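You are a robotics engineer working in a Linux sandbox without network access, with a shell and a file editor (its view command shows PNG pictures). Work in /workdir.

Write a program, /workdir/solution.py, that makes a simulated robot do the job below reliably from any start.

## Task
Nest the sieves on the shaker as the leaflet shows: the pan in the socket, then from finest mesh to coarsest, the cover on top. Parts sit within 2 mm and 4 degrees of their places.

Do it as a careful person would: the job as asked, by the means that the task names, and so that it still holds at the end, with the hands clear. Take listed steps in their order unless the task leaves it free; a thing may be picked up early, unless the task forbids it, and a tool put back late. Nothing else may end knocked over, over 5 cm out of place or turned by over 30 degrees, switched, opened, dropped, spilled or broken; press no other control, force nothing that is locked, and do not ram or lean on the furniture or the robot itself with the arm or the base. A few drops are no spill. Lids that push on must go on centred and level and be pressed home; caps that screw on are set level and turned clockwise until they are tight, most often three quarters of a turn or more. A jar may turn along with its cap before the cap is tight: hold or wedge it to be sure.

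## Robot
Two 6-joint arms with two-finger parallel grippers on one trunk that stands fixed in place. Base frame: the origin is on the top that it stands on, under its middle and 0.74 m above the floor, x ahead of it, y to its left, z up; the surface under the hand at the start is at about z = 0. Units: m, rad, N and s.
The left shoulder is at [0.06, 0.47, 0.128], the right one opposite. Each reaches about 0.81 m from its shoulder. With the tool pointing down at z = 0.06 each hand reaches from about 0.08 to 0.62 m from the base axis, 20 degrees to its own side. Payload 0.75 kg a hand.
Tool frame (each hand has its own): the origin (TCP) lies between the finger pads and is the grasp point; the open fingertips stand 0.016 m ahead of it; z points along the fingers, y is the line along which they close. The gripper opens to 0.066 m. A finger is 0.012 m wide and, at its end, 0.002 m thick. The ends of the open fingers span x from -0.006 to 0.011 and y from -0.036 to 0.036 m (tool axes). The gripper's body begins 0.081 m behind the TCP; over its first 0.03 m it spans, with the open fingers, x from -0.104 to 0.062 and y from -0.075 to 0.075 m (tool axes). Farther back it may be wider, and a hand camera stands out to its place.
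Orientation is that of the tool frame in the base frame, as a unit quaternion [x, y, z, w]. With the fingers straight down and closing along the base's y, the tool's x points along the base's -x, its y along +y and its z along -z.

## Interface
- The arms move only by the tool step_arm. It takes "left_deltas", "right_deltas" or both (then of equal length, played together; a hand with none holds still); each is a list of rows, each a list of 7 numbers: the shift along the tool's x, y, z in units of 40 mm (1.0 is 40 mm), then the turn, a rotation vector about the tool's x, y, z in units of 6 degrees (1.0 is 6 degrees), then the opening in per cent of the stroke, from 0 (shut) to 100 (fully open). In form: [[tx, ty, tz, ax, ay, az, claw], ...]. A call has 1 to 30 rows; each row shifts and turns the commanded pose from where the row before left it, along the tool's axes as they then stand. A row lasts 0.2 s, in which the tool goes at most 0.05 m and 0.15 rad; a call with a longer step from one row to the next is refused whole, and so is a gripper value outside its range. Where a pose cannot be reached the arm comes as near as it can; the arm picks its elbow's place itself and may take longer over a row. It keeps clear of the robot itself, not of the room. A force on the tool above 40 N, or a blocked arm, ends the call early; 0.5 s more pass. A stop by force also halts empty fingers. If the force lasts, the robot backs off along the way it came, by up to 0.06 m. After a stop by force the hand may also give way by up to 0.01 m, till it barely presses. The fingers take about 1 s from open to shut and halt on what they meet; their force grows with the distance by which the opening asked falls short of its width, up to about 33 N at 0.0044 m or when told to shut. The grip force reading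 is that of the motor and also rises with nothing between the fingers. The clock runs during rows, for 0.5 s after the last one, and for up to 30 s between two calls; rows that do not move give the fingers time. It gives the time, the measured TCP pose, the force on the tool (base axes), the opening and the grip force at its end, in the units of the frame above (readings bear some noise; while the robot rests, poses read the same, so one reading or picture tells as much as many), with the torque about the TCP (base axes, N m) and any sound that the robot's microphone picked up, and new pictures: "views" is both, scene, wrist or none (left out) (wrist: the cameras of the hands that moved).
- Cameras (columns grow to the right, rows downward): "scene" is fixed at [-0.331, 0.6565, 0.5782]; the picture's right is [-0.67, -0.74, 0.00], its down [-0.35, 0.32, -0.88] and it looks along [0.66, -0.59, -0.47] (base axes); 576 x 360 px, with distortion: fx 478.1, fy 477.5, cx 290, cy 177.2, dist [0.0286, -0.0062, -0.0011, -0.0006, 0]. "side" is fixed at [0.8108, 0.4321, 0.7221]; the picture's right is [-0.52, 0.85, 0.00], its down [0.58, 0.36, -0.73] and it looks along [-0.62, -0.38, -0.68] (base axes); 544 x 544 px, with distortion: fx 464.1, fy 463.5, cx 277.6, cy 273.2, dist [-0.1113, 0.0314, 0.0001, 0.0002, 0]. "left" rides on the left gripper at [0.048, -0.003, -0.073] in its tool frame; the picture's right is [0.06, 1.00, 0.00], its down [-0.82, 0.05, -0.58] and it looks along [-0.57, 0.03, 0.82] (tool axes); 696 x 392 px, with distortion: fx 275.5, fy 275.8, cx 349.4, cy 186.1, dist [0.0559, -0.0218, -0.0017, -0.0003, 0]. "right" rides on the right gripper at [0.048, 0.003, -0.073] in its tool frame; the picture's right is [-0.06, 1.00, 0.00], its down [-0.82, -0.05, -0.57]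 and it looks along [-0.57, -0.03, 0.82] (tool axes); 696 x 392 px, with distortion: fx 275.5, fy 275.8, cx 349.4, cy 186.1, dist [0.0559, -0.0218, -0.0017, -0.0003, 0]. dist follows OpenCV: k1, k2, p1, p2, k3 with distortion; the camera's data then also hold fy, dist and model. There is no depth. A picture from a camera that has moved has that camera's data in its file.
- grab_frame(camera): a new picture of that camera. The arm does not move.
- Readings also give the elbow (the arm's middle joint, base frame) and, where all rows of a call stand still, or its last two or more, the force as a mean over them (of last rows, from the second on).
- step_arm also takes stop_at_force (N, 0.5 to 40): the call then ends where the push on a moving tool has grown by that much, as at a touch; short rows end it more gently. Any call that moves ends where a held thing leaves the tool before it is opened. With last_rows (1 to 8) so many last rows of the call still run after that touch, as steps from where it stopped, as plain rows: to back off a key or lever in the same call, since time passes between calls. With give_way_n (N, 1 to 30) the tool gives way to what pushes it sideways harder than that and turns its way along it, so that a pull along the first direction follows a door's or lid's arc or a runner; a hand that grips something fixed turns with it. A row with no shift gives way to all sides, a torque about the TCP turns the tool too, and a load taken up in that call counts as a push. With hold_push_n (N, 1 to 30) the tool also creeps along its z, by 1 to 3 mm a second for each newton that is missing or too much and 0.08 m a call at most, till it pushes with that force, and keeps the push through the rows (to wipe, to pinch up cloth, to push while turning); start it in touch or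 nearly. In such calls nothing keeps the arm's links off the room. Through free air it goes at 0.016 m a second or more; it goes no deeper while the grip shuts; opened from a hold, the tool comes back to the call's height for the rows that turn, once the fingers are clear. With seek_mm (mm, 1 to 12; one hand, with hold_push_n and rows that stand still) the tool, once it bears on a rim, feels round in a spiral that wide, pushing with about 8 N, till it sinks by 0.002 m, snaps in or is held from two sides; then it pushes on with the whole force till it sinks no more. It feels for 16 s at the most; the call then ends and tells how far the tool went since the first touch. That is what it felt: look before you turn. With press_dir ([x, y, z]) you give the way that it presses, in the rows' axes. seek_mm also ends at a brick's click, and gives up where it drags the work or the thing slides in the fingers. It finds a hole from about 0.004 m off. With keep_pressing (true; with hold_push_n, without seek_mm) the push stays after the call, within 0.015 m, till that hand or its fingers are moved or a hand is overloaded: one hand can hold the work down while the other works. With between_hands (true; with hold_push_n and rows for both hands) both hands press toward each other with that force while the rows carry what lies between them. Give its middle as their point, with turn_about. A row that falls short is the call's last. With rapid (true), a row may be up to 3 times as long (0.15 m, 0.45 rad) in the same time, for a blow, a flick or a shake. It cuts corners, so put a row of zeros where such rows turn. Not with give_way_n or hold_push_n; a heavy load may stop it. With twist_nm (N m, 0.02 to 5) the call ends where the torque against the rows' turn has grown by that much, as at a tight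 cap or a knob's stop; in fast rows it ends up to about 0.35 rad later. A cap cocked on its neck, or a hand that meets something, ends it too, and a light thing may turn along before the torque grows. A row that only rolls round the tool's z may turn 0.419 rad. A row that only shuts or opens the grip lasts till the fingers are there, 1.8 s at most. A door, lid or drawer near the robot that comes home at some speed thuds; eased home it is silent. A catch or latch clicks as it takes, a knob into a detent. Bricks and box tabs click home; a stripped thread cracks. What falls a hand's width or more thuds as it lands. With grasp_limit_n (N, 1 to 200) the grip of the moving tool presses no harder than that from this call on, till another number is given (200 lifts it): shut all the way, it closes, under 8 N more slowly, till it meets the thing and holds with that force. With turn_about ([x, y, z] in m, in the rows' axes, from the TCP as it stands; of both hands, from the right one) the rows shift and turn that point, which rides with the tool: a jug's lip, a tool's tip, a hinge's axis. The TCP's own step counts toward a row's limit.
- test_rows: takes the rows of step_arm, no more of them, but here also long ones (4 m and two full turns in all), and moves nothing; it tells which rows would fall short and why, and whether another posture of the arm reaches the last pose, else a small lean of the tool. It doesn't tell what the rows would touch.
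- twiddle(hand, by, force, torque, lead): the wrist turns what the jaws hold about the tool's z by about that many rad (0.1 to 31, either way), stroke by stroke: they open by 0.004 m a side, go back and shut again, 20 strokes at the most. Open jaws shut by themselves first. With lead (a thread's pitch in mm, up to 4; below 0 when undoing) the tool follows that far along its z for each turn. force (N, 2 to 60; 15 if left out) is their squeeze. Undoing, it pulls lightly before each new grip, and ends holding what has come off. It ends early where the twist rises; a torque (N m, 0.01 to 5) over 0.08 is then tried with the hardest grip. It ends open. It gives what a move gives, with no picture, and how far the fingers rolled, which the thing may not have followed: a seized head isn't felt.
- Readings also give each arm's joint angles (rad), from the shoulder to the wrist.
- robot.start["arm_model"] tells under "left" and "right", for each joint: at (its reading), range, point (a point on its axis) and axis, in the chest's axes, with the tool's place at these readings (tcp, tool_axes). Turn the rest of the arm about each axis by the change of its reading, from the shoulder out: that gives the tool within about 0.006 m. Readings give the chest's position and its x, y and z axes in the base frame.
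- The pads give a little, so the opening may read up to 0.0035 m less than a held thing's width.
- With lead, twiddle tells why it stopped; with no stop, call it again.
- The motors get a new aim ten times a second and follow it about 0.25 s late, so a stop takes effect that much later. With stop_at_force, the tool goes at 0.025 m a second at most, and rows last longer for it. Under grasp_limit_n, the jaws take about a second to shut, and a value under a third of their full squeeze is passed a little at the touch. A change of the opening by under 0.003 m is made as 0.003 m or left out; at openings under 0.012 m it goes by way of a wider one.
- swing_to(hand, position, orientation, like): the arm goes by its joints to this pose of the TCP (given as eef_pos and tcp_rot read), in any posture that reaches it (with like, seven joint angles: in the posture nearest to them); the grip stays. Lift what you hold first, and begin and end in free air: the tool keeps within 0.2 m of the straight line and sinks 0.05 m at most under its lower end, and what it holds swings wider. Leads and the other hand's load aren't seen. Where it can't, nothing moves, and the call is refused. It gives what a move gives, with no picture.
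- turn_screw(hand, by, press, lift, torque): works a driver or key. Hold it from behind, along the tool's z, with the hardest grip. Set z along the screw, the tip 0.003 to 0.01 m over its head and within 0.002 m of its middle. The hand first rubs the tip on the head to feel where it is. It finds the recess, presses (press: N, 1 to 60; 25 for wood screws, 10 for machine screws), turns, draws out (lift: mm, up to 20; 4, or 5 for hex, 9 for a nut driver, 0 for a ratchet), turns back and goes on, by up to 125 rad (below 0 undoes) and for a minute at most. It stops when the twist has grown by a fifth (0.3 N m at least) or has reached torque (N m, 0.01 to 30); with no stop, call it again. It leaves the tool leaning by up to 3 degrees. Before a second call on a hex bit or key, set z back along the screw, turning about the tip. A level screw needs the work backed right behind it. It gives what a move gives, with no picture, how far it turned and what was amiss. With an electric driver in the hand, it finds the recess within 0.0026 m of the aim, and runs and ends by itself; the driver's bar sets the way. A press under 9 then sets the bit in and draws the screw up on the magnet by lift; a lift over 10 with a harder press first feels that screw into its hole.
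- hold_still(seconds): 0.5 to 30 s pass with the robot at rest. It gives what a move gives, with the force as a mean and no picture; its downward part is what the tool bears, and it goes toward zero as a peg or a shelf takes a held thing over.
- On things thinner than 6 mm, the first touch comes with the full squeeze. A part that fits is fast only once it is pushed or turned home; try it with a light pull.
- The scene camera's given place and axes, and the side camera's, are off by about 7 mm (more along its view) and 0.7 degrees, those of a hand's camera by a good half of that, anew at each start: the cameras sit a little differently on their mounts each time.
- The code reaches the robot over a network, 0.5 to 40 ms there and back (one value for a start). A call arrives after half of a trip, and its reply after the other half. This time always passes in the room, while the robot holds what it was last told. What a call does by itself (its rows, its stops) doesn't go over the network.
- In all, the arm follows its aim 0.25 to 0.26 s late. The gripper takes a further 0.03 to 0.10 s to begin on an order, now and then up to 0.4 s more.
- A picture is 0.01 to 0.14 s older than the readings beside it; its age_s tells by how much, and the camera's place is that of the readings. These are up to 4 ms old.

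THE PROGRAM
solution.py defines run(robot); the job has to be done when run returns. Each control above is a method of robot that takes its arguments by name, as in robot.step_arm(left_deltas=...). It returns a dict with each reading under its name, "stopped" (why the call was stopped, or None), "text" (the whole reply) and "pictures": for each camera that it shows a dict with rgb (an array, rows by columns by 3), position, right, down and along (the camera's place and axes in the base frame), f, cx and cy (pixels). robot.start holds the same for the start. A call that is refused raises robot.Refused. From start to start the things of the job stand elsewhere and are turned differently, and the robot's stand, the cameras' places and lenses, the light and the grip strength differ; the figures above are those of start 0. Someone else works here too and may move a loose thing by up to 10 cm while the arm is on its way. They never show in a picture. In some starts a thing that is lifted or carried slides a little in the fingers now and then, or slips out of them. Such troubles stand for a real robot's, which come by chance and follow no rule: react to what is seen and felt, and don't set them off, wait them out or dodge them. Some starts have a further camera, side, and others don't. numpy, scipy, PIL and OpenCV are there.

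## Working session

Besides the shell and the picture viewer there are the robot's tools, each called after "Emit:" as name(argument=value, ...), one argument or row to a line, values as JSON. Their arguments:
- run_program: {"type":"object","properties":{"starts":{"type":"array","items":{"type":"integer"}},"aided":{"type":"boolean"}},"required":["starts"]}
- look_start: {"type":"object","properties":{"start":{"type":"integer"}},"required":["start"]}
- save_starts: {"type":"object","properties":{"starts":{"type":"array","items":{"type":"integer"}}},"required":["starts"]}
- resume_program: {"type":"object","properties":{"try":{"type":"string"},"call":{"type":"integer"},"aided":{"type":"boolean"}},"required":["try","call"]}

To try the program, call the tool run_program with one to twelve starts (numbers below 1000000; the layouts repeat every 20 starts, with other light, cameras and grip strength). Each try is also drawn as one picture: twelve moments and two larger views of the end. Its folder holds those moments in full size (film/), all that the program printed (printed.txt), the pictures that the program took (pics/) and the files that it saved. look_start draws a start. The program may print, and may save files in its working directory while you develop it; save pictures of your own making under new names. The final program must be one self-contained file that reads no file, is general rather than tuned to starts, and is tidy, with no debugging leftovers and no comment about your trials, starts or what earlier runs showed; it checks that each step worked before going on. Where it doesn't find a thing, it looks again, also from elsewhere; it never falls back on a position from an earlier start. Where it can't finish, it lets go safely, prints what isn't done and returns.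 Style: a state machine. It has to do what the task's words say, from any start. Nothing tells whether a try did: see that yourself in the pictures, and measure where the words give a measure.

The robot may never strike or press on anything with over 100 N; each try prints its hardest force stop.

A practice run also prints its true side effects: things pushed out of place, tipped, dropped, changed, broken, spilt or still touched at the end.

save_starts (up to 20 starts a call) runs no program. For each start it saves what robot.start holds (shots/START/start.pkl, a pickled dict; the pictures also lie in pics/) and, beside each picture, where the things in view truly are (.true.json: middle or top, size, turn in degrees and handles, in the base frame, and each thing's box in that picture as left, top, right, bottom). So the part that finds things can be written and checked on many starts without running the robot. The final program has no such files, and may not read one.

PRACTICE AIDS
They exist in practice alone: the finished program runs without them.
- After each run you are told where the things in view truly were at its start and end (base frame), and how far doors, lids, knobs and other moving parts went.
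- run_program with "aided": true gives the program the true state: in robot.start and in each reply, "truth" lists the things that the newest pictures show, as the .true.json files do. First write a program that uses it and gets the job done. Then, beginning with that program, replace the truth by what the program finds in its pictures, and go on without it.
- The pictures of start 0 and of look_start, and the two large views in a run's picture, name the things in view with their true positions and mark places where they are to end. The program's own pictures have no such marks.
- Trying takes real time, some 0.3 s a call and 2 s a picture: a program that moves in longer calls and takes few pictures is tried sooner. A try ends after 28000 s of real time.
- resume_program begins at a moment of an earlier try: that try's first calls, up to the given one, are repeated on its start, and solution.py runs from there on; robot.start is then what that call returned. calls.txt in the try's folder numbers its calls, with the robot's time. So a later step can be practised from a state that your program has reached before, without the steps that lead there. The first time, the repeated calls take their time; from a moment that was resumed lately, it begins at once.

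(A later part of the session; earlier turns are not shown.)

```bash
cd /workdir && cat src/p6_job.py
```

```text
# ---------------------------------------------------------------- the job

class Job:
    """A state machine: each state is a method that returns the next one."""

    TRIES = 14      # for each part
    MISHAPS = (0, 0), (0, 8), (0, 16), (20, 0), (-20, 0), (40, 0), (-40, 0)     # swing (degrees) and slide (mm)

    def __init__(self, robot):
        self.robot = robot
        self.arms = [Arm(robot, "left"), Arm(robot, "right")]
        self.world = World(self.arms)
        self.level = 0          # how many parts are nested
        self.spent = Counter()  # tries, by level
        self.arm = None         # the arm that is at work
        self.grasp = None
        self.tried = []         # grasps that did not take the next part
        self.astray = {}        # how far each nested part sits off the socket's axis
        self.held = None        # the held part's pose in the tool frame
        self.source = None      # where it was taken from
        self.target = None      # where it is to sit
        self.descent = None

    def run(self):
        state = self.survey
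        while state:
            try:
                state = state()
            except Interrupted as reason:
                print("A move ended early:", reason)
                state = self.recover

    # ---- what the states share

    @property
    def name(self):
        return NEST[self.level]

    @property
    def kind(self):
        return KINDS[self.name]

    @property
    def base(self):
        """The name of what the next part goes into."""
        return NEST[self.level - 1] if self.level else "socket"

    def may_try(self, extra=0):
        """Counts a try at the next part; False when there have been too many."""
        self.spent[self.level] += 1
        return self.spent[self.level] <= self.TRIES + extra

    def seat(self):
        return Pose(self.world.where(self.base).top + self.kind.rise * UP, UP)

    def posts(self, without=None):
        """What the hands must keep clear of, as upright cylinders."""
        posts = [(0, 0, 0.05, 1.0)] + [(*arm.chain.shoulder[:2], 0.1, 0.1) for arm in self.arms]
        for name in self.world.latest:
            x, y, z = self.world.where(name).top
            if name == "socket":
                posts += [(x, y, 0.104, z - 0.018), (x, y, 0.056, z - 0.011), (x, y, 0.037, z)]
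            elif name != without:
                slope = norm(self.world.where(name).axis[:2])
                posts.append((x, y, 0.03 + 0.012 * slope, z + KINDS[name].crest + 0.029 * slope))
        return np.array(posts)

    def move(self, goal):
        load = np.zeros((0, 3))
        if self.held:
            frame, _ = local_frames(self.held.top, self.held.axis, self.arm.mount[0])
            ring = [(29 * np.cos(a), 29 * np.sin(a), h) for a in np.arange(8) * np.pi / 4 for h in (0, -31)]
            load = self.held.top + MM * np.array(ring) @ frame
        self.arm.travel(plan_route(self.arm, goal, self.posts(), load))

    def park(self):
        side = self.arm.side
        self.move(self.arm.chain.solve(np.array([0.25, 0.38 * side, 0.25]), pointing(-20 * DEG * side, 0)))

    def move_to_see(self, point, distance):
        joints = plan_look(self.arm, point, distance, self.posts())
        if joints is not None:
            self.move(joints)

    def take_over(self, arm):
        if self.arm not in (None, arm):
            self.park()
        self.arm = arm

    def scan(self, view, heights=(0.036,)):
        """Notes the loose parts that a view shows, and the socket if it is still missing."""
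        socket = find_socket(view) if "socket" not in self.world.latest else None
        if socket:
            self.world.record("socket", view, socket.pose, 0.035)
        found = {name: fit for name, fit in find_parts(view, NEST[self.level:], heights).items()
                 if name not in self.world.latest or norm(fit.pose.top - self.world.where(name).top) < 0.15}
        for name, fit in found.items():
            self.world.record(name, view, fit.pose, 0.03)
        return found

    def measure(self, view, name, guess, shown=0.45):
        """Fits a thing near a guess and notes it; None if the view does not bear it out."""
        fit = locate(view, KINDS[name].shape if name in KINDS else SOCKET, guess)
        if fit.shown < shown or not bears_out(view, name, fit):
            return None
        self.world.record(name, view, fit.pose, 0.02)
        return fit.pose

    def gripping(self):
        return self.arm.claw == 0 and self.arm.opening > self.kind.width - 0.008

    def measure_held(self, view, doubt):
        """Finds the held part anew, also if it has slid or swung between the pads; False if it is not there."""
        if not self.gripping():
            return False
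        fits = []
        for error, angle, slide in [(doubt, 0, 0)] + [(4 * MM, *mishap) for mishap in self.MISHAPS]:
            spin = turn([0, angle * DEG, 0])
            pose = self.held.raised(-slide * MM).out_of(PAD - spin @ PAD, spin).out_of(*view.tool)
            fits.append(locate(view, self.kind.shape, Guess(pose, error, error, error / 0.025)))
            if fits[-1].match > 0.62:
                break
        fit = max(fits, key=lambda fit: fit.match + 0.03 * (fit is fits[0]))
        if fit.match < (0.38 if self.name == "pan" else 0.5):
            return False
        self.held = fit.pose.into(*view.tool)
        view.screens = [(self.kind.hull, fit.pose)]
        return True

    def plan(self):
        pose, posts = self.world.where(self.name), self.posts(self.name)
        grasps = [plan_grasp(arm, self.kind, pose, self.seat(), posts, self.tried) for arm in self.arms]
        return min(filter(None, grasps), key=lambda grasp: grasp.cost, default=None)

    def sits(self, pose):
        """Whether a pose is level and fully down in the seat."""
        error = pose.top - self.seat().top
        return abs(error[2]) < 3.5 * MM and norm(error[:2]) < 6 * MM and pose.axis[2] > np.cos(3.2 * DEG)

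    def seated(self, view):
        """Looks for the part on the nest, and whether it sits there."""
        seat = self.seat()
        pose = (self.measure(view, self.name, Guess(seat, 3 * MM, 3 * MM, 3 * DEG))
                or self.measure(view, self.name, Guess(seat.raised(0.006), 9 * MM, 6 * MM, 12 * DEG)))
        return pose is not None and self.sits(pose)

    def steer_held(self, top, *how):
        """Lowers the held part until its skirt is where it would be with the upper face level at a point."""
        depth = self.kind.rise + self.kind.dip / 2
        return self.descent.to(top - depth * UP - self.arm.pose[1] @ self.held.raised(-depth).top, *how)

    def let_go(self):
        """Opens the fingers a little, rises clear of the part and draws back to see all of it."""
        arm, self.held = self.arm, None
        arm.set_claw(min(self.kind.width + 0.014, FULL_OPENING))
        arm.rise_to(arm.pose[0][2] + self.kind.crest - self.kind.tips + 0.01)
        arm.claw = 100.0
        arm.nudge(0.005 * UP - 0.025 * arm.pose[1][:, 2])

    # ---- the states

    def survey(self):
        """Looks over both boards, and calibrates each camera by its own fingers."""
        views = []
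        for arm, y in zip(self.arms, (0.2, -0.28)):
            self.arm, shots = arm, [(self.robot.start["pictures"][arm.name], arm.read, arm.opening)]
            for x, lean in ((0.2, -25), (0.32, -20)):
                self.move(arm.chain.solve(np.array([x, y, 0.27]), pointing(0, lean * DEG)))
                shots.append(arm.shoot())
            self.park()
            arm.shift = camera_shift([(picture, *arm.chain.pose(read)) for picture, read, _ in shots])
            views += [(arm, shot) for shot in shots[1:]]
        for arm, shot in views:
            self.scan(arm.view(shot))
            self.world.calibrate()
        return self.view_socket

    def view_socket(self):
        """Each hand takes a close look at the socket, which ties the two arms together."""
        for arm in self.arms:
            if "socket" not in self.world.latest:
                return self.search
            self.take_over(arm)
            top = self.world.where("socket").top
            self.move_to_see(top, 0.17)
            view = arm.view()
            if not self.measure(view, "socket", Guess(Pose(top, UP), 9 * MM, 6 * MM, 2 * DEG)):
                self.world.forget("socket")
                self.scan(view)
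            self.world.calibrate()
        return self.choose

    def search(self):
        """Looks from place after place for what is missing, also on top of other things."""
        if not self.may_try():
            return self.finish
        missing = "socket" if "socket" not in self.world.latest else self.name
        first = np.r_[self.world.traces.get(missing, (0.3, 0.0))[:2], 0.03]
        places = [np.array([x, y, 0.03]) for x in (0.15, 0.3, 0.45) for y in (-0.42, -0.25, -0.1, 0.1, 0.28)]
        for place in [first] + sorted(places, key=lambda place: norm(place - first)):
            arm = self.arms[int(place[1] < 0)]
            joints = plan_look(arm, place, 0.3, self.posts())
            if joints is not None:
                self.take_over(arm)
                self.move(joints)
                self.scan(arm.view(), (0.036, 0.068, 0.1))
                if missing in self.world.latest:
                    return self.view_socket if missing == "socket" else self.choose
        return self.finish

    def choose(self):
        """Picks the arm for the next part and looks at the part from above."""
        if self.level == len(NEST) or not self.may_try():
            return self.finish
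        if self.name not in self.world.latest or "socket" not in self.world.latest:
            return self.search
        self.grasp = self.plan()
        if not self.grasp:
            return self.finish
        self.take_over(self.grasp.arm)
        pose = self.world.where(self.name)
        self.move_to_see(pose.top, 0.2)
        view = self.arm.view()
        if self.name not in self.scan(view) and not self.measure(view, self.name, Guess(pose, 6 * MM, 6 * MM, 6 * DEG)):
            self.world.forget(self.name)
            return self.search
        self.world.calibrate()
        self.grasp = self.plan()
        return self.reach if self.grasp and self.grasp.arm is self.arm else self.choose

    def reach(self):
        """Brings the open fingers round the part, looking again at each stage."""
        arm, grasp, pose = self.arm, self.grasp, self.world.where(self.name)
        self.tried.append(grasp)
        origin, axes = hover_for(*tool_for(grasp.grip, pose, grasp.heading), pose.axis)
        self.move(arm.chain.solve(origin, axes))
        arm.rise_to(origin[2] - 6 * MM)
        clear = self.kind.crest - self.kind.tips + 7 * MM
        for doubt, height, slack in ((5 * MM, clear, 1.5 * MM), (3 * MM, 0.0, MM)):
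            pose = self.measure(arm.view(), self.name, Guess(pose, doubt, 1.6 * doubt, 6 * DEG))
            if not pose:
                return self.withdraw
            origin, axes = tool_for(grasp.grip, pose, grasp.heading)
            if height:
                self.descent = Descent(arm, origin, axes, pose.axis)
            if not self.descent.to(origin + height * pose.axis, slack, 10 * MM):
                return self.withdraw
        return self.grip

    def grip(self):
        """Shuts the fingers on the part."""
        arm, self.source = self.arm, self.world.where(self.name)
        self.held = self.source.into(*arm.pose)
        arm.set_claw(0.0)
        if abs(arm.opening - self.kind.width) > 0.005:
            return self.withdraw
        self.tried = []
        self.world.forget(self.name)
        return self.shift if self.name in self.astray and self.sits(self.source) else self.lift

    def shift(self):
        """A part that sits in the nest is not lifted, only moved within its play."""
        self.target = Pose(self.source.top - self.astray.pop(self.name), UP)
        return self.lower if self.measure_held(self.arm.view(), 2 * MM) else self.lost

    def lift(self):
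        """Lifts the part and checks that it came along and is still held well."""
        arm = self.arm
        arm.rise_to(arm.pose[0][2] + 0.045)
        if not self.measure_held(arm.view(), 3 * MM):
            return self.lost
        slid = (TIP - self.held.top) @ self.held.axis - self.kind.tips
        return self.set_down if slid > 9 * MM and self.spent[self.level] < 8 else self.carry

    def carry(self):
        """Takes the part to the nest's side, from where the camera sees past it."""
        arm, seat = self.arm, self.seat()
        heading = arm.chain.heading(seat.top)
        goal = Pose(seat.top + turn(UP * heading) @ [-0.016, 0.068 * arm.side, self.kind.dip + 0.024], UP)
        origin, axes = tool_for(self.held, goal, arm.chain.heading(goal.top))
        if arm.chain.ease(arm.chain.solve(origin, axes)) < -0.1:
            return self.set_down
        self.move(arm.chain.solve(origin, axes))
        arm.rise_to(origin[2] - 3 * MM)
        view = arm.view()
        if not self.measure_held(view, 2 * MM):
            return self.lost
        guess = Guess(Pose(self.world.where(self.base).top, UP), 4 * MM, 3 * MM, 1.5 * DEG)
        if not self.measure(view, self.base, guess, 0.25):
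            return self.carry if self.may_try() and self.spent[self.level] % 2 else self.set_down
        self.world.calibrate()
        return self.align

    def align(self):
        """Centres the part just over its seat, by what shows of the rim below it."""
        arm, seat, held = self.arm, self.seat(), self.held
        origin, axes = tool_for(held, seat, arm.chain.heading(seat.top))
        arm.rise_to(origin[2] + self.kind.dip + 0.023)
        self.descent = Descent(arm, origin, axes, UP)
        self.steer_held(seat.top + (self.kind.dip + 0.009) * UP, 1.2 * MM, 6 * MM)
        view = arm.view()
        if not self.measure_held(view, MM):
            return self.lost
        if self.held.out_of(*arm.pose).axis[2] < np.cos(2.5 * DEG):
            return self.retry
        below = Guess(Pose(self.world.where(self.base).top, UP), 1.5 * MM, 0.3 * MM, 0.3 * DEG)
        fit = locate(view, KINDS[self.base].shape if self.level else SOCKET, below)
        # Each part has play in the next; some of it is used to keep the nest over the socket's axis.
        astray = self.astray.get(self.base, np.zeros(3))
        upright = -unit(astray) * min(norm(astray), MM)
        self.target = Pose((fit.pose if fit.match > 0.4 else below.pose).top + upright + self.kind.rise * UP, UP)
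        return self.lower

    def lower(self):
        """Lowers the part into its seat, without bearing on the nest."""
        top = self.target.top
        if self.steer_held(top + (self.kind.dip + 0.002) * UP, 0.8 * MM, 3 * MM):
            self.steer_held(top + 1.2 * MM * UP, self.kind.slack, 3 * MM, 6 * MM)
        if not self.measure_held(self.arm.view(), MM):
            return self.lost
        pose = self.held.out_of(*self.arm.pose)
        inside = pose.top[2] - top[2] < self.kind.dip - 2.5 * MM and pose.axis[2] > np.cos(4 * DEG)
        return self.release if inside else self.retry

    def retry(self):
        """Lifts a part that did not go in, for another try."""
        self.arm.rise_to(self.arm.pose[0][2] + 0.03)
        return self.carry if self.may_try() else self.set_down

    def release(self):
        """Lets go and checks that the part sits level in its place."""
        self.let_go()
        return self.gauge if self.seated(self.arm.view()) else self.inspect

    def gauge(self):
        """Measures from two sides how far the part sits off the socket's axis, and has it shifted if too far."""
        if self.name == "pan":
            return self.accept
        height = sum(KINDS[name].rise for name in NEST[:self.level + 1])
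        socket, rows, sides = self.world.place("socket"), [0.1 * np.eye(2)], [0.0, 0.0]
        for arm in sorted(self.arms, key=lambda arm: arm is not self.arm):
            self.take_over(arm)
            self.move(plan_side_look(arm, socket, self.posts()))
            across, offset, match = side_offset(arm.view(), socket, KNOB if self.name == "cover" else BAND, height)
            if match > 0.4:
                rows.append(across[:2])
                sides.append(offset)
        self.astray[self.name] = astray = np.r_[np.linalg.lstsq(np.vstack(rows), sides, rcond=None)[0], 0]
        return self.choose if norm(astray) > 1.4 * MM and self.spent[self.level] < 4 else self.accept

    def accept(self):
        self.level += 1
        self.world.calibrate()
        return self.choose

    def inspect(self):
        """Looks at the nest after a mishap: the part may sit on it, and those below may be gone."""
        self.move_to_see(self.seat().top, 0.17)
        view = self.arm.view()
        if self.seated(view):
            return self.gauge
        if self.name in self.world.latest and norm(self.world.where(self.name).top - self.seat().top) < 0.04:
            return self.choose
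        for level in range(self.level, -1, -1):
            base = (("socket",) + NEST)[level]
            if self.measure(view, base, Guess(self.world.where(base), 5 * MM, 3 * MM, 2 * DEG)):
                for name in NEST[level:self.level]:
                    self.world.forget(name)
                self.level = level
                return self.choose
        if not self.level:
            self.world.forget("socket")
        return self.choose

    def withdraw(self):
        """Opens the fingers and rises, to look for the part again."""
        self.held = None
        self.arm.set_claw(FULL_OPENING)
        self.arm.rise_to(self.arm.pose[0][2] + 0.04)
        return self.choose

    def lost(self):
        """The part is not in the fingers as it should be."""
        if self.gripping():
            return self.set_down
        print("The", self.name, "part has left the fingers.")
        self.world.traces[self.name] = place = self.held.out_of(*self.arm.pose).top
        self.withdraw()
        return self.inspect if norm((place - self.seat().top)[:2]) < 0.13 else self.search

    def set_down(self):
        """Puts the held part back where it was taken from."""
        arm = self.arm
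        origin, axes = tool_for(self.held, self.source, self.grasp.heading)
        self.move(arm.chain.solve(origin + 0.045 * UP, axes))
        Descent(arm, origin, axes, UP).to(origin + MM * UP, 1.5 * MM, 6 * MM)
        self.let_go()
        self.measure(arm.view(), self.name, Guess(self.source, 5 * MM, 5 * MM, 8 * DEG))
        return self.inspect

    def recover(self):
        """Rises after a move that was stopped."""
        if not self.may_try(extra=6):
            return self.abandon
        with suppress(Interrupted):
            if self.held and not self.gripping():
                self.arm.set_claw(FULL_OPENING)
            self.arm.rise_to(self.arm.pose[0][2] + 0.03)
        self.arm.resume()
        if self.held:
            return self.retry if self.gripping() else self.lost
        if self.level == len(NEST):
            return self.finish
        return self.inspect if "socket" in self.world.latest else self.search

    def abandon(self):
        """When no move goes through any more: lowers what is held until it bears on something."""
        with suppress(Interrupted):
            if self.held:
                origin, axes = self.arm.pose
                Descent(self.arm, origin, axes, UP).to(origin * [1, 1, 0], 0.01, 0.012)
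        with suppress(Interrupted):
            self.withdraw()
        return self.report

    def finish(self):
        self.park()
        return self.report

    def report(self):
        if self.level < len(NEST):
            print("Not nested:", ", ".join(NEST[self.level:]))


def run(robot):
    Job(robot).run()
```

```bash
cd /workdir && cat src/p3_find.py src/p4_arm.py
```

```text
# ---------------------------------------------------------------- finding things

WORK_AREA = (-0.02, 0.60), (-0.60, 0.52)

# Each sieve's hue: the angle of (log red/green, log blue/green), in degrees.
HUES = {"purple": 75, "blue": 114, "green": -142, "yellow": -80, "orange": -29, "red": 1}


def round_spots(view, height, radii, count):
    """The places at a height where the picture shows most of a ring between two radii (mm)."""
    cell = 1.5 * MM
    xs, ys = (np.arange(low, high, cell) for low, high in WORK_AREA)
    grid = np.stack(np.broadcast_arrays(xs[None], ys[:, None], height), -1)
    pixels = view.project(grid)
    shown = view.shows(grid, pixels) & (norm(grid - view.eye) < 0.55)
    edges = edge_field(sample(cv2.GaussianBlur(view.image, (0, 0), 0.6), pixels), 1.0) * shown[..., None]
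    span = np.arange(-radii[1] - 3, radii[1] + 3.1, cell / MM)
    dx, dy = np.meshgrid(span - span.mean(), span - span.mean())
    reach = np.maximum(np.hypot(dx, dy), 1)
    band = np.clip(np.minimum(reach - radii[0], radii[1] - reach) / 3 + 0.5, 0, 1)
    band /= band.sum() * reach ** 2
    score = sum(cv2.filter2D(edges[..., i], -1, kernel)
                for i, kernel in enumerate((band * (dx * dx - dy * dy), band * 2 * dx * dy)))
    peaks = (score == cv2.dilate(score, np.ones((19, 19)))) & (score > 0.1)
    return grid[peaks][np.argsort(-score[peaks])[:count]]


def tints(view, pose):
    """The median colours of a part's rim, of its inner wall and of the floor inside it."""
    frame, eye = local_frames(pose.top, pose.axis, view.eye)
    angle = np.linspace(0, 2 * np.pi, 40, endpoint=False)
    ring = np.stack([np.cos(angle), np.sin(angle), 0 * angle], -1)
    colours = []
    for circles in (((27.8, 0),), ((26, -5), (26, -10), (26, -15), (29.5, -3), (29.5, -20)),
                    ((10, -21.5), (15, -21.5), (19, -21.5))):
        local = np.vstack([radius * ring + height * UP for radius, height in circles])
        points = pose.top + MM * local @ frame
        pixels = view.project(points)
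        use = view.shows(points, pixels) & ~hidden(SIEVE.solids, local, eye)
        colours.append(np.median(sample(view.image, pixels)[use], 0) if use.sum() > 3 else np.full(3, np.nan))
    return colours


def identify(view, pose):
    """Which sieve, or the pan, a fitted ring is; its floor is grey and gives the white balance."""
    rim, wall, floor = (colour + 1 for colour in tints(view, pose))
    if np.isnan(rim + wall + floor).any() or np.ptp(np.log(floor)) > 0.2:
        return None
    red, green, blue = np.log(wall / floor)
    if np.hypot(red - green, blue - green) > 0.18:
        hue = np.arctan2(blue - green, red - green) / DEG
        gaps = {name: abs((hue - known + 180) % 360 - 180) for name, known in HUES.items()}
        name = min(gaps, key=gaps.get)
        return name if gaps[name] < 25 else None
    if wall.mean() < 0.5 * floor.mean() and rim.mean() < 0.85 * floor.mean():
        return "black"
    return "pan" if rim.mean() > 1.03 * floor.mean() else None


def is_cover(view, pose):
    """Whether a fitted disc is light grey with a darker knob."""
    frame, _ = local_frames(pose.top, pose.axis, view.eye)
    spots = np.array([[0, 20, 0], [0, -20, 0], [20, 0, 0], [14, 14, 0], [14, -14, 0], [0, 0, 17]])
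    colours = sample(view.image, view.project(pose.top + MM * spots @ frame)) + 1
    disc = np.median(colours[:5], 0)
    return np.ptp(np.log(disc)) < 0.2 and colours[5].mean() < 0.95 * disc.mean()


def looks_real(view, name, fit):
    """Whether a fit may start a new sighting: clear, steeply from above (unlike a print) and of the right colours."""
    ray = unit(view.eye - fit.pose.top)
    steep = ray[2] > np.cos(50 * DEG) and ray @ fit.pose.axis > np.cos(53 * DEG) and fit.pose.axis[2] > np.cos(35 * DEG)
    if not steep or fit.shown < 0.55 or fit.match < {"cover": 0.68, "pan": 0.6, "black": 0.56}.get(name, 0.52):
        return False
    return is_cover(view, fit.pose) if name == "cover" else identify(view, fit.pose) == name


def bears_out(view, name, fit):
    """Whether a fit confirms a thing at the place where it is expected."""
    if norm(fit.error) > 3.3:
        return False
    if name == "socket":
        return fit.worth > 0.37
    colour = identify(view, fit.pose)
    return fit.worth > (0.38 if name == "pan" else 0.5) and (colour == name or colour not in HUES)


def find_parts(view, wanted, heights):
    """The best fit for each wanted part in view whose top is near one of the heights."""
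    found = {}
    for spot in np.vstack([round_spots(view, height, (21, 33), 12) for height in heights]):
        guess = Guess(Pose(spot, UP), 8 * MM, 12 * MM, 13 * DEG)
        fit = locate(view, SIEVE, guess, 1)
        name = identify(view, fit.pose)
        fits = {}
        if name in wanted and name != "pan" and fit.match > 0.45:
            fits[name] = max(fit, locate(view, SIEVE, replace(guess, pose=fit.pose)), key=lambda fit: fit.match)
        if name not in HUES and fit.match > 0.3:
            if "pan" in wanted:
                fits["pan"] = locate(view, PAN, guess)
            if "cover" in wanted:
                fits["cover"] = locate(view, COVER, replace(guess, pose=guess.pose.raised(-0.018), tilt=8 * DEG))
        real = [name for name, fit in fits.items()
                if abs(fit.pose.top[2] - spot[2]) < 0.03 and looks_real(view, name, fit)]
        if real:
            name = max(real, key=lambda name: fits[name].worth)
            found[name] = max(fits[name], found.get(name, fits[name]), key=lambda fit: fit.worth)
    return found


def find_socket(view):
    guesses = [Guess(Pose(spot, UP), 8 * MM, 10 * MM, 3 * DEG) for spot in round_spots(view, 0.082, (28, 38), 4)]
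    fits = [locate(view, SOCKET, guess) for guess in guesses]
    return max((fit for fit in fits if fit.match > 0.42 and fit.shown > 0.6), key=lambda fit: fit.worth, default=None)



def side_offset(view, socket, shape, height):
    """From a side view: the direction across it, and how far that way a nested part is off the socket's axis."""
    foot = refine(view, FOOT, Guess(Pose(socket, UP), 4 * MM, 4 * MM, 1.5 * DEG), np.zeros(5), (4, 3, 2, 1.4, 0.9))
    foot = refine(view, FOOT, Guess(foot.pose, 2 * MM, MM, 2 * DEG), np.zeros(5), (1.4, 0.9, 0.6, 0.6))
    place = foot.pose.raised(height)
    part = refine(view, shape, Guess(place, 2 * MM, MM, 0.01 * DEG), np.zeros(5), (3, 2, 1.4, 0.9, 0.6, 0.6))
    across = unit(np.cross(place.axis, place.top - view.eye))
    return across, (part.pose.top - place.top) @ across, min(foot.match, part.match)

# ---------------------------------------------------------------- the arms

class Chain:
    """An arm's kinematics: waist, shoulder, elbow and a three-joint wrist."""

    def __init__(self, start, name):
        model, real = start["arm_model"][name], [0, 1, 3, 4, 5, 6]
        chest, chest_axes = np.array(start["chest position"]), np.array(start["chest axes"])
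        self.points = np.array(model["point"])[real] @ chest_axes + chest
        self.axes = unit(np.array(model["axis"])[real] @ chest_axes)
        self.tcp = np.array(model["tcp"]) @ chest_axes + chest
        self.tool = Rotation.from_matrix((np.array(model["tool_axes"]) @ chest_axes).T).as_matrix()
        self.limits = np.array(model["range"])[real].T
        self.tcp, self.tool, self.points, self.axes = self.links(-np.array(model["at"])[real])
        self.shoulder = self.points[1]
        self.signs = np.sign(self.axes.sum(1))
        upper, lower = self.points[2] - self.shoulder, self.points[4] - self.points[2]
        self.lengths = norm(upper), norm(lower)
        self.crooks = np.arctan2(upper[0], upper[2]), np.arctan2(lower[0], lower[2])
        self.wrist = self.tool.T @ (self.points[4] - self.tcp)

    def links(self, joints):
        """The tool's place and axes, and each joint's point and axis."""
        rotation, shift, points, axes = np.eye(3), np.zeros(3), [], []
        for angle, point, axis in zip(joints, self.points, self.axes):
            points.append(rotation @ point + shift)
            axes.append(rotation @ axis)
            rotation = rotation @ turn(axis * angle)
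            shift = points[-1] - rotation @ point
        return rotation @ self.tcp + shift, rotation @ self.tool, np.array(points), np.array(axes)

    def pose(self, joints):
        return self.links(joints)[:2]

    def solve(self, origin, axes):
        """The joints for a tool pose, elbow up; out of reach, the arm is stretched toward it."""
        x, y, z = origin + axes @ self.wrist - self.shoulder
        a, b = self.lengths
        bend = np.arccos(np.clip((x * x + y * y + z * z - a * a - b * b) / (2 * a * b), -1, 1))
        waist = np.arctan2(y, x)
        lift = np.arctan2(np.hypot(x, y), z) - np.arctan2(b * np.sin(bend), a + b * np.cos(bend)) - self.crooks[0]
        elbow = bend + self.crooks[0] - self.crooks[1]
        rest = (turn(UP * waist) @ turn([0, lift + elbow, 0])).T @ axes @ self.tool.T
        return self.signs * [waist, lift, elbow, np.arctan2(rest[1, 2], rest[0, 2]),
                             np.arccos(np.clip(rest[2, 2], -1, 1)), np.arctan2(rest[2, 1], -rest[2, 0])]

    def within_reach(self, origin, axes):
        """A tool pose, drawn in toward the shoulder if the arm would have to be stretched for it."""
        x, y, z = origin + axes @ self.wrist - self.shoulder
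        a, b = self.lengths
        farthest = np.sqrt(max(a * a + b * b + 2 * a * b * np.cos(0.35) - z * z, 0))
        return origin - unit(np.array([x, y, 0])) * max(np.hypot(x, y) - farthest, 0), axes

    def bend(self, joints):
        """How far (rad) the elbow is from straight."""
        return abs(joints[2]) - self.crooks[0] + self.crooks[1]

    def ease(self, joints):
        """How far (rad) a posture is from joint limits, a stretched arm and a straight wrist."""
        x, y, _ = self.links(joints)[2][4] - self.shoulder
        return min((joints - self.limits[0]).min(), (self.limits[1] - joints).min(), self.bend(joints) - 0.4,
                   abs(joints[4]) - 0.15, 2.0 - abs(joints[3]), 1.9 - abs(joints[0]), 5 * (np.hypot(x, y) - 0.09))

    def heading(self, point):
        return np.arctan2(point[1] - self.shoulder[1], point[0] - self.shoulder[0])


class Interrupted(Exception):
    """A move ended early."""


class Arm:
    """One arm. Its poses are in the true base frame, as far as the joints' offsets are known."""

    def __init__(self, robot, name):
        self.robot, self.name, self.chain = robot, name, Chain(robot.start, name)
        self.side = 1 if name == "left" else -1
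        self.offsets = np.zeros(6)
        self.claw = 100.0
        self.note(robot.start)
        self.aim = self.chain.pose(self.read)
        camera = View(robot.start["pictures"][name])
        self.mount = self.aim[1].T @ (camera.eye - self.aim[0]), camera.axes @ self.aim[1]
        self.shift = np.zeros(3)

    def note(self, reply):
        self.read = self.chain.solve(np.array(reply[self.name + "_eef_pos"]),
                                     Rotation.from_quat(reply[self.name + "_tcp_rot"]).as_matrix())
        self.opening = reply[self.name + "_opening"]
        self.angles = reply[self.name + "_joint angles"]

    @property
    def joints(self):
        return self.read + self.offsets

    @property
    def pose(self):
        return self.chain.pose(self.joints)

    def shoot(self):
        """A picture of the hand's camera, and the joints as they read for it."""
        picture = self.robot.grab_frame(camera=self.name)["pictures"][self.name]
        axes = np.array([picture[k] for k in ("right", "down", "along")]).T @ self.mount[1]
        self.read = self.chain.solve(picture["position"] - axes @ self.mount[0], axes)
        return picture, self.read, self.opening

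    def view(self, shot=None):
        picture, read, opening = shot or self.shoot()
        origin, axes = self.chain.pose(read + self.offsets)
        view = View(picture)
        view.eye, view.axes = origin + axes @ (self.mount[0] + self.shift), self.mount[1] @ axes.T
        view.arm, view.read, view.tool = self, read, (origin, axes)
        view.mask_fingers(origin, axes, opening)
        return view

    def play(self, aims):
        """Sends the commanded pose through a list of poses, as the motors reckon them."""
        rows = []
        for origin, axes in (self.chain.within_reach(*aim) for aim in aims):
            start, start_axes = self.aim
            spin = rotvec(start_axes.T @ axes)
            count = int(max(norm(origin - start) / 0.045, norm(spin) / 0.13)) + 1
            for i in range(count):
                shift = (start_axes @ turn(spin * i / count)).T @ (origin - start) / count
                rows.append([*(shift / 0.04).tolist(), *(spin / count / (6 * DEG)).tolist(), self.claw])
            self.aim = origin, axes
        for first in range(0, len(rows), 30):
            reply = self.robot.step_arm(**{self.name + "_deltas": rows[first:first + 30]})
            self.note(reply)
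            if reply["stopped"] or "out of reach" in reply["text"]:
                self.aim = self.chain.pose(self.read)
                raise Interrupted(reply["stopped"] or "the pose is out of reach")

    def resume(self):
        """After a stop, gives the motors a command that is known again."""
        origin, axes = self.aim
        try:
            self.note(self.robot.swing_to(hand=self.name, position=origin.tolist(), like=self.angles,
                                          orientation=Rotation.from_matrix(axes).as_quat().tolist()))
        except self.robot.Refused:
            self.aim = self.chain.pose(self.read)

    def travel(self, postures):
        """Goes through postures, each leg straight in the joints, eased at its ends."""
        aims, here = [], self.chain.solve(*self.aim)
        for posture in postures:
            leg = posture - self.offsets - here
            length = norm(self.chain.pose(here + leg)[0] - self.chain.pose(here)[0])
            share = np.linspace(0, 1, int(max(length / 0.025, norm(leg) / 0.1)) + 3)[1:]
            aims += [self.chain.pose(here + leg * s) for s in 0.5 * share + 0.25 * (1 - np.cos(np.pi * share))]
            here = here + leg
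        self.play(aims)

    def nudge(self, shift, spin=np.zeros(3), start=None):
        """Shifts the command, and turns it about the tool point."""
        count = int(max(norm(shift) / 0.008, norm(spin) / 0.03)) + 1
        origin, axes = start or self.aim
        self.play([(origin + shift * s, turn(spin * s) @ axes)
                   for s in np.linspace(0, 1, count + 1)[start is None:]])

    def turn_joints(self, change):
        self.play([self.chain.pose(self.chain.solve(*self.aim) + change)])

    def rise_to(self, height):
        """Goes straight up until the tool point is at least about that high."""
        for _ in range(3):
            short = height - self.pose[0][2]
            if short > 3 * MM:
                # The shoulder's slack is taken up first, or the elbow would lead and push the tool aside.
                joints = self.chain.solve(*self.aim)
                joints[1] = min(joints[1], self.read[1] - 0.01)
                self.nudge(UP * min(short + 4 * MM, 0.1), start=self.chain.pose(joints))

    def set_claw(self, opening):
        self.claw = float(100 * opening / FULL_OPENING)
        self.play([self.aim] * 2)


class Descent:
    """Brings a tool down along an axis, steering by the readings.

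    The shoulder and the elbow have much slack. It is taken up at the outset, and then they never turn back.
    """

    HEAVY = np.array([False, True, True, False, False, False])

    def __init__(self, arm, goal, axes, axis):
        """Moves across onto the line that leads to the goal, and takes up the slack."""
        self.arm, self.axes, self.axis = arm, axes, axis
        for _ in range(2):
            aside, spin = self.offset(goal)[0], rotvec(axes @ arm.pose[1].T)
            if norm(aside) > 4 * MM or norm(spin) > 0.8 * DEG:
                arm.nudge(aside, spin)
        start, way = arm.read, arm.chain.solve(arm.pose[0] - 0.01 * axis, arm.pose[1]) - arm.joints
        self.senses = np.where(self.HEAVY & (way < 0), -1, 1)
        for _ in range(20):
            stuck = self.HEAVY & (self.senses * (arm.read - start) < 0.0022)
            if not stuck.any():
                break
            arm.turn_joints(0.005 * self.senses * stuck)

    def offset(self, goal):
        """The way to a goal: across the axis, and down along it."""
        way = goal - self.arm.pose[0]
        return way - (way @ self.axis) * self.axis, -way @ self.axis

    def step(self, shift):
        """Shifts the tool point, letting the tool lean a little where that spares a joint from turning back."""
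        origin, axes, points, hinges = self.arm.chain.links(self.arm.joints)
        effects = np.vstack([np.cross(hinges, origin - points).T / MM, hinges.T / (5 * DEG)])
        wanted = np.r_[shift / MM, 0.2 * rotvec(self.axes @ axes.T) / (5 * DEG)]
        amounts = lsq_linear(effects * self.senses, wanted, (np.where(self.HEAVY, 0, -np.inf), np.inf), "bvls").x
        self.arm.turn_joints(self.senses * amounts)

    def to(self, goal, slack, pace, give=0.015):
        """Goes down to a goal; False if the command has gone down by `give` and the tool has not followed."""
        pressed = 0.0
        for count in range(30):
            aside, drop = self.offset(goal)
            allowed = slack * (1 + 0.08 * count)
            if drop < 0.7 * MM and norm(aside) < allowed:
                return True
            centred = norm(aside) < 1.5 * allowed + 0.25 * drop
            down = np.clip(0.6 * drop, 1.2 * MM, pace) if centred and drop >= 0.7 * MM else 0.0
            self.step(0.9 * aside - down * self.axis)
            if down:
                pressed = pressed + down if drop - self.offset(goal)[1] < 0.25 * down else 0.0
            if pressed > give:
                break
        return False


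# ---------------------------------------------------------------- what has been seen

@dataclass
class Sighting:
    name: str
    arm: Arm
    read: np.ndarray    # the joints as they read
    seen: Pose          # in the tool frame
    track: int          # the same for as long as the thing has not moved
    upright: bool

    @property
    def pose(self):
        return self.seen.out_of(*self.arm.chain.pose(self.read + self.arm.offsets))


class World:
    """Where things were last seen. Things seen twice, or standing level, calibrate the arms."""

    OFFSET_DOUBT = np.array([1.0, 0.7, 0.8, 2.0, 2.0, 3.0]) * DEG

    def __init__(self, arms):
        self.arms, self.sightings, self.latest, self.places = arms, [], {}, {}
        self.traces = {}    # where to begin looking for what has gone

    def where(self, name):
        """A thing's pose as last seen."""
        return self.latest[name].pose

    def place(self, name):
        """A thing's top by all its sightings together."""
        return self.places.get(self.latest[name].track, self.where(name).top)

    def forget(self, name):
        if name in self.latest:
            self.traces[name] = self.latest.pop(name).pose.top

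    def record(self, name, view, pose, same_within):
        last = self.latest.get(name)
        unmoved = last is not None and norm(last.pose.top - pose.top) < same_within
        self.latest[name] = Sighting(name, view.arm, view.read, pose.into(*view.tool),
                                     last.track if unmoved else len(self.sightings), pose.axis[2] > np.cos(8 * DEG))
        self.sightings.append(self.latest[name])

    def calibrate(self):
        """Robust least squares for the joints' offsets, with each track's place as an unknown."""
        tracks = sorted({s.track for s in self.sightings})
        size = 12 + 3 * len(tracks)
        rows, sides = [], []
        for s in self.sightings:
            origin, axes, points, hinges = s.arm.chain.links(s.read + s.arm.offsets)
            pose, ray = s.seen.out_of(origin, axes), axes @ (s.seen.top - s.arm.mount[0])
            column, place, distance = 6 * self.arms.index(s.arm), 12 + 3 * tracks.index(s.track), norm(ray)
            row = np.zeros((5, size))
            row[:3, column:column + 6] = np.cross(hinges, pose.top - points).T
            row[:3, place:place + 3] = -np.eye(3)
            row[3:, column:column + 6] = np.cross(hinges, pose.axis).T[:2]
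            depth, weight = np.outer(ray, ray) / distance ** 2, np.zeros((5, 5))
            weight[:3, :3] = (np.eye(3) - depth) / (MM + 0.002 * distance) + depth / (MM + 0.04 * distance ** 2)
            weight[3:, 3:] = np.eye(2) * s.upright / ((0.6 + 3 * distance) * DEG)
            rows.append(weight @ row)
            sides.append(weight @ (row[:, column:column + 6] @ s.arm.offsets - np.r_[pose.top, pose.axis[:2]]))
        if not rows:
            return
        rows, sides = np.array(rows), np.array(sides)
        prior = np.diag(np.r_[np.tile(self.OFFSET_DOUBT, 2) ** -2.0, np.full(size - 12, 1e-3)])
        trust = np.ones_like(sides)
        for _ in range(8):
            weighted = (rows * trust[..., None]).reshape(-1, size)
            solution = np.linalg.solve(weighted.T @ rows.reshape(-1, size) + prior, weighted.T @ sides.ravel())
            misfit = rows @ solution - sides
            trust = np.repeat(1 / (1 + np.stack([norm(misfit[:, :3]), norm(misfit[:, 3:])], 1) ** 2 / 4), (3, 2), 1)
        for i, arm in enumerate(self.arms):
            arm.offsets = solution[6 * i:6 * i + 6]
        self.places = dict(zip(tracks, solution[12:].reshape(-1, 3)))
```

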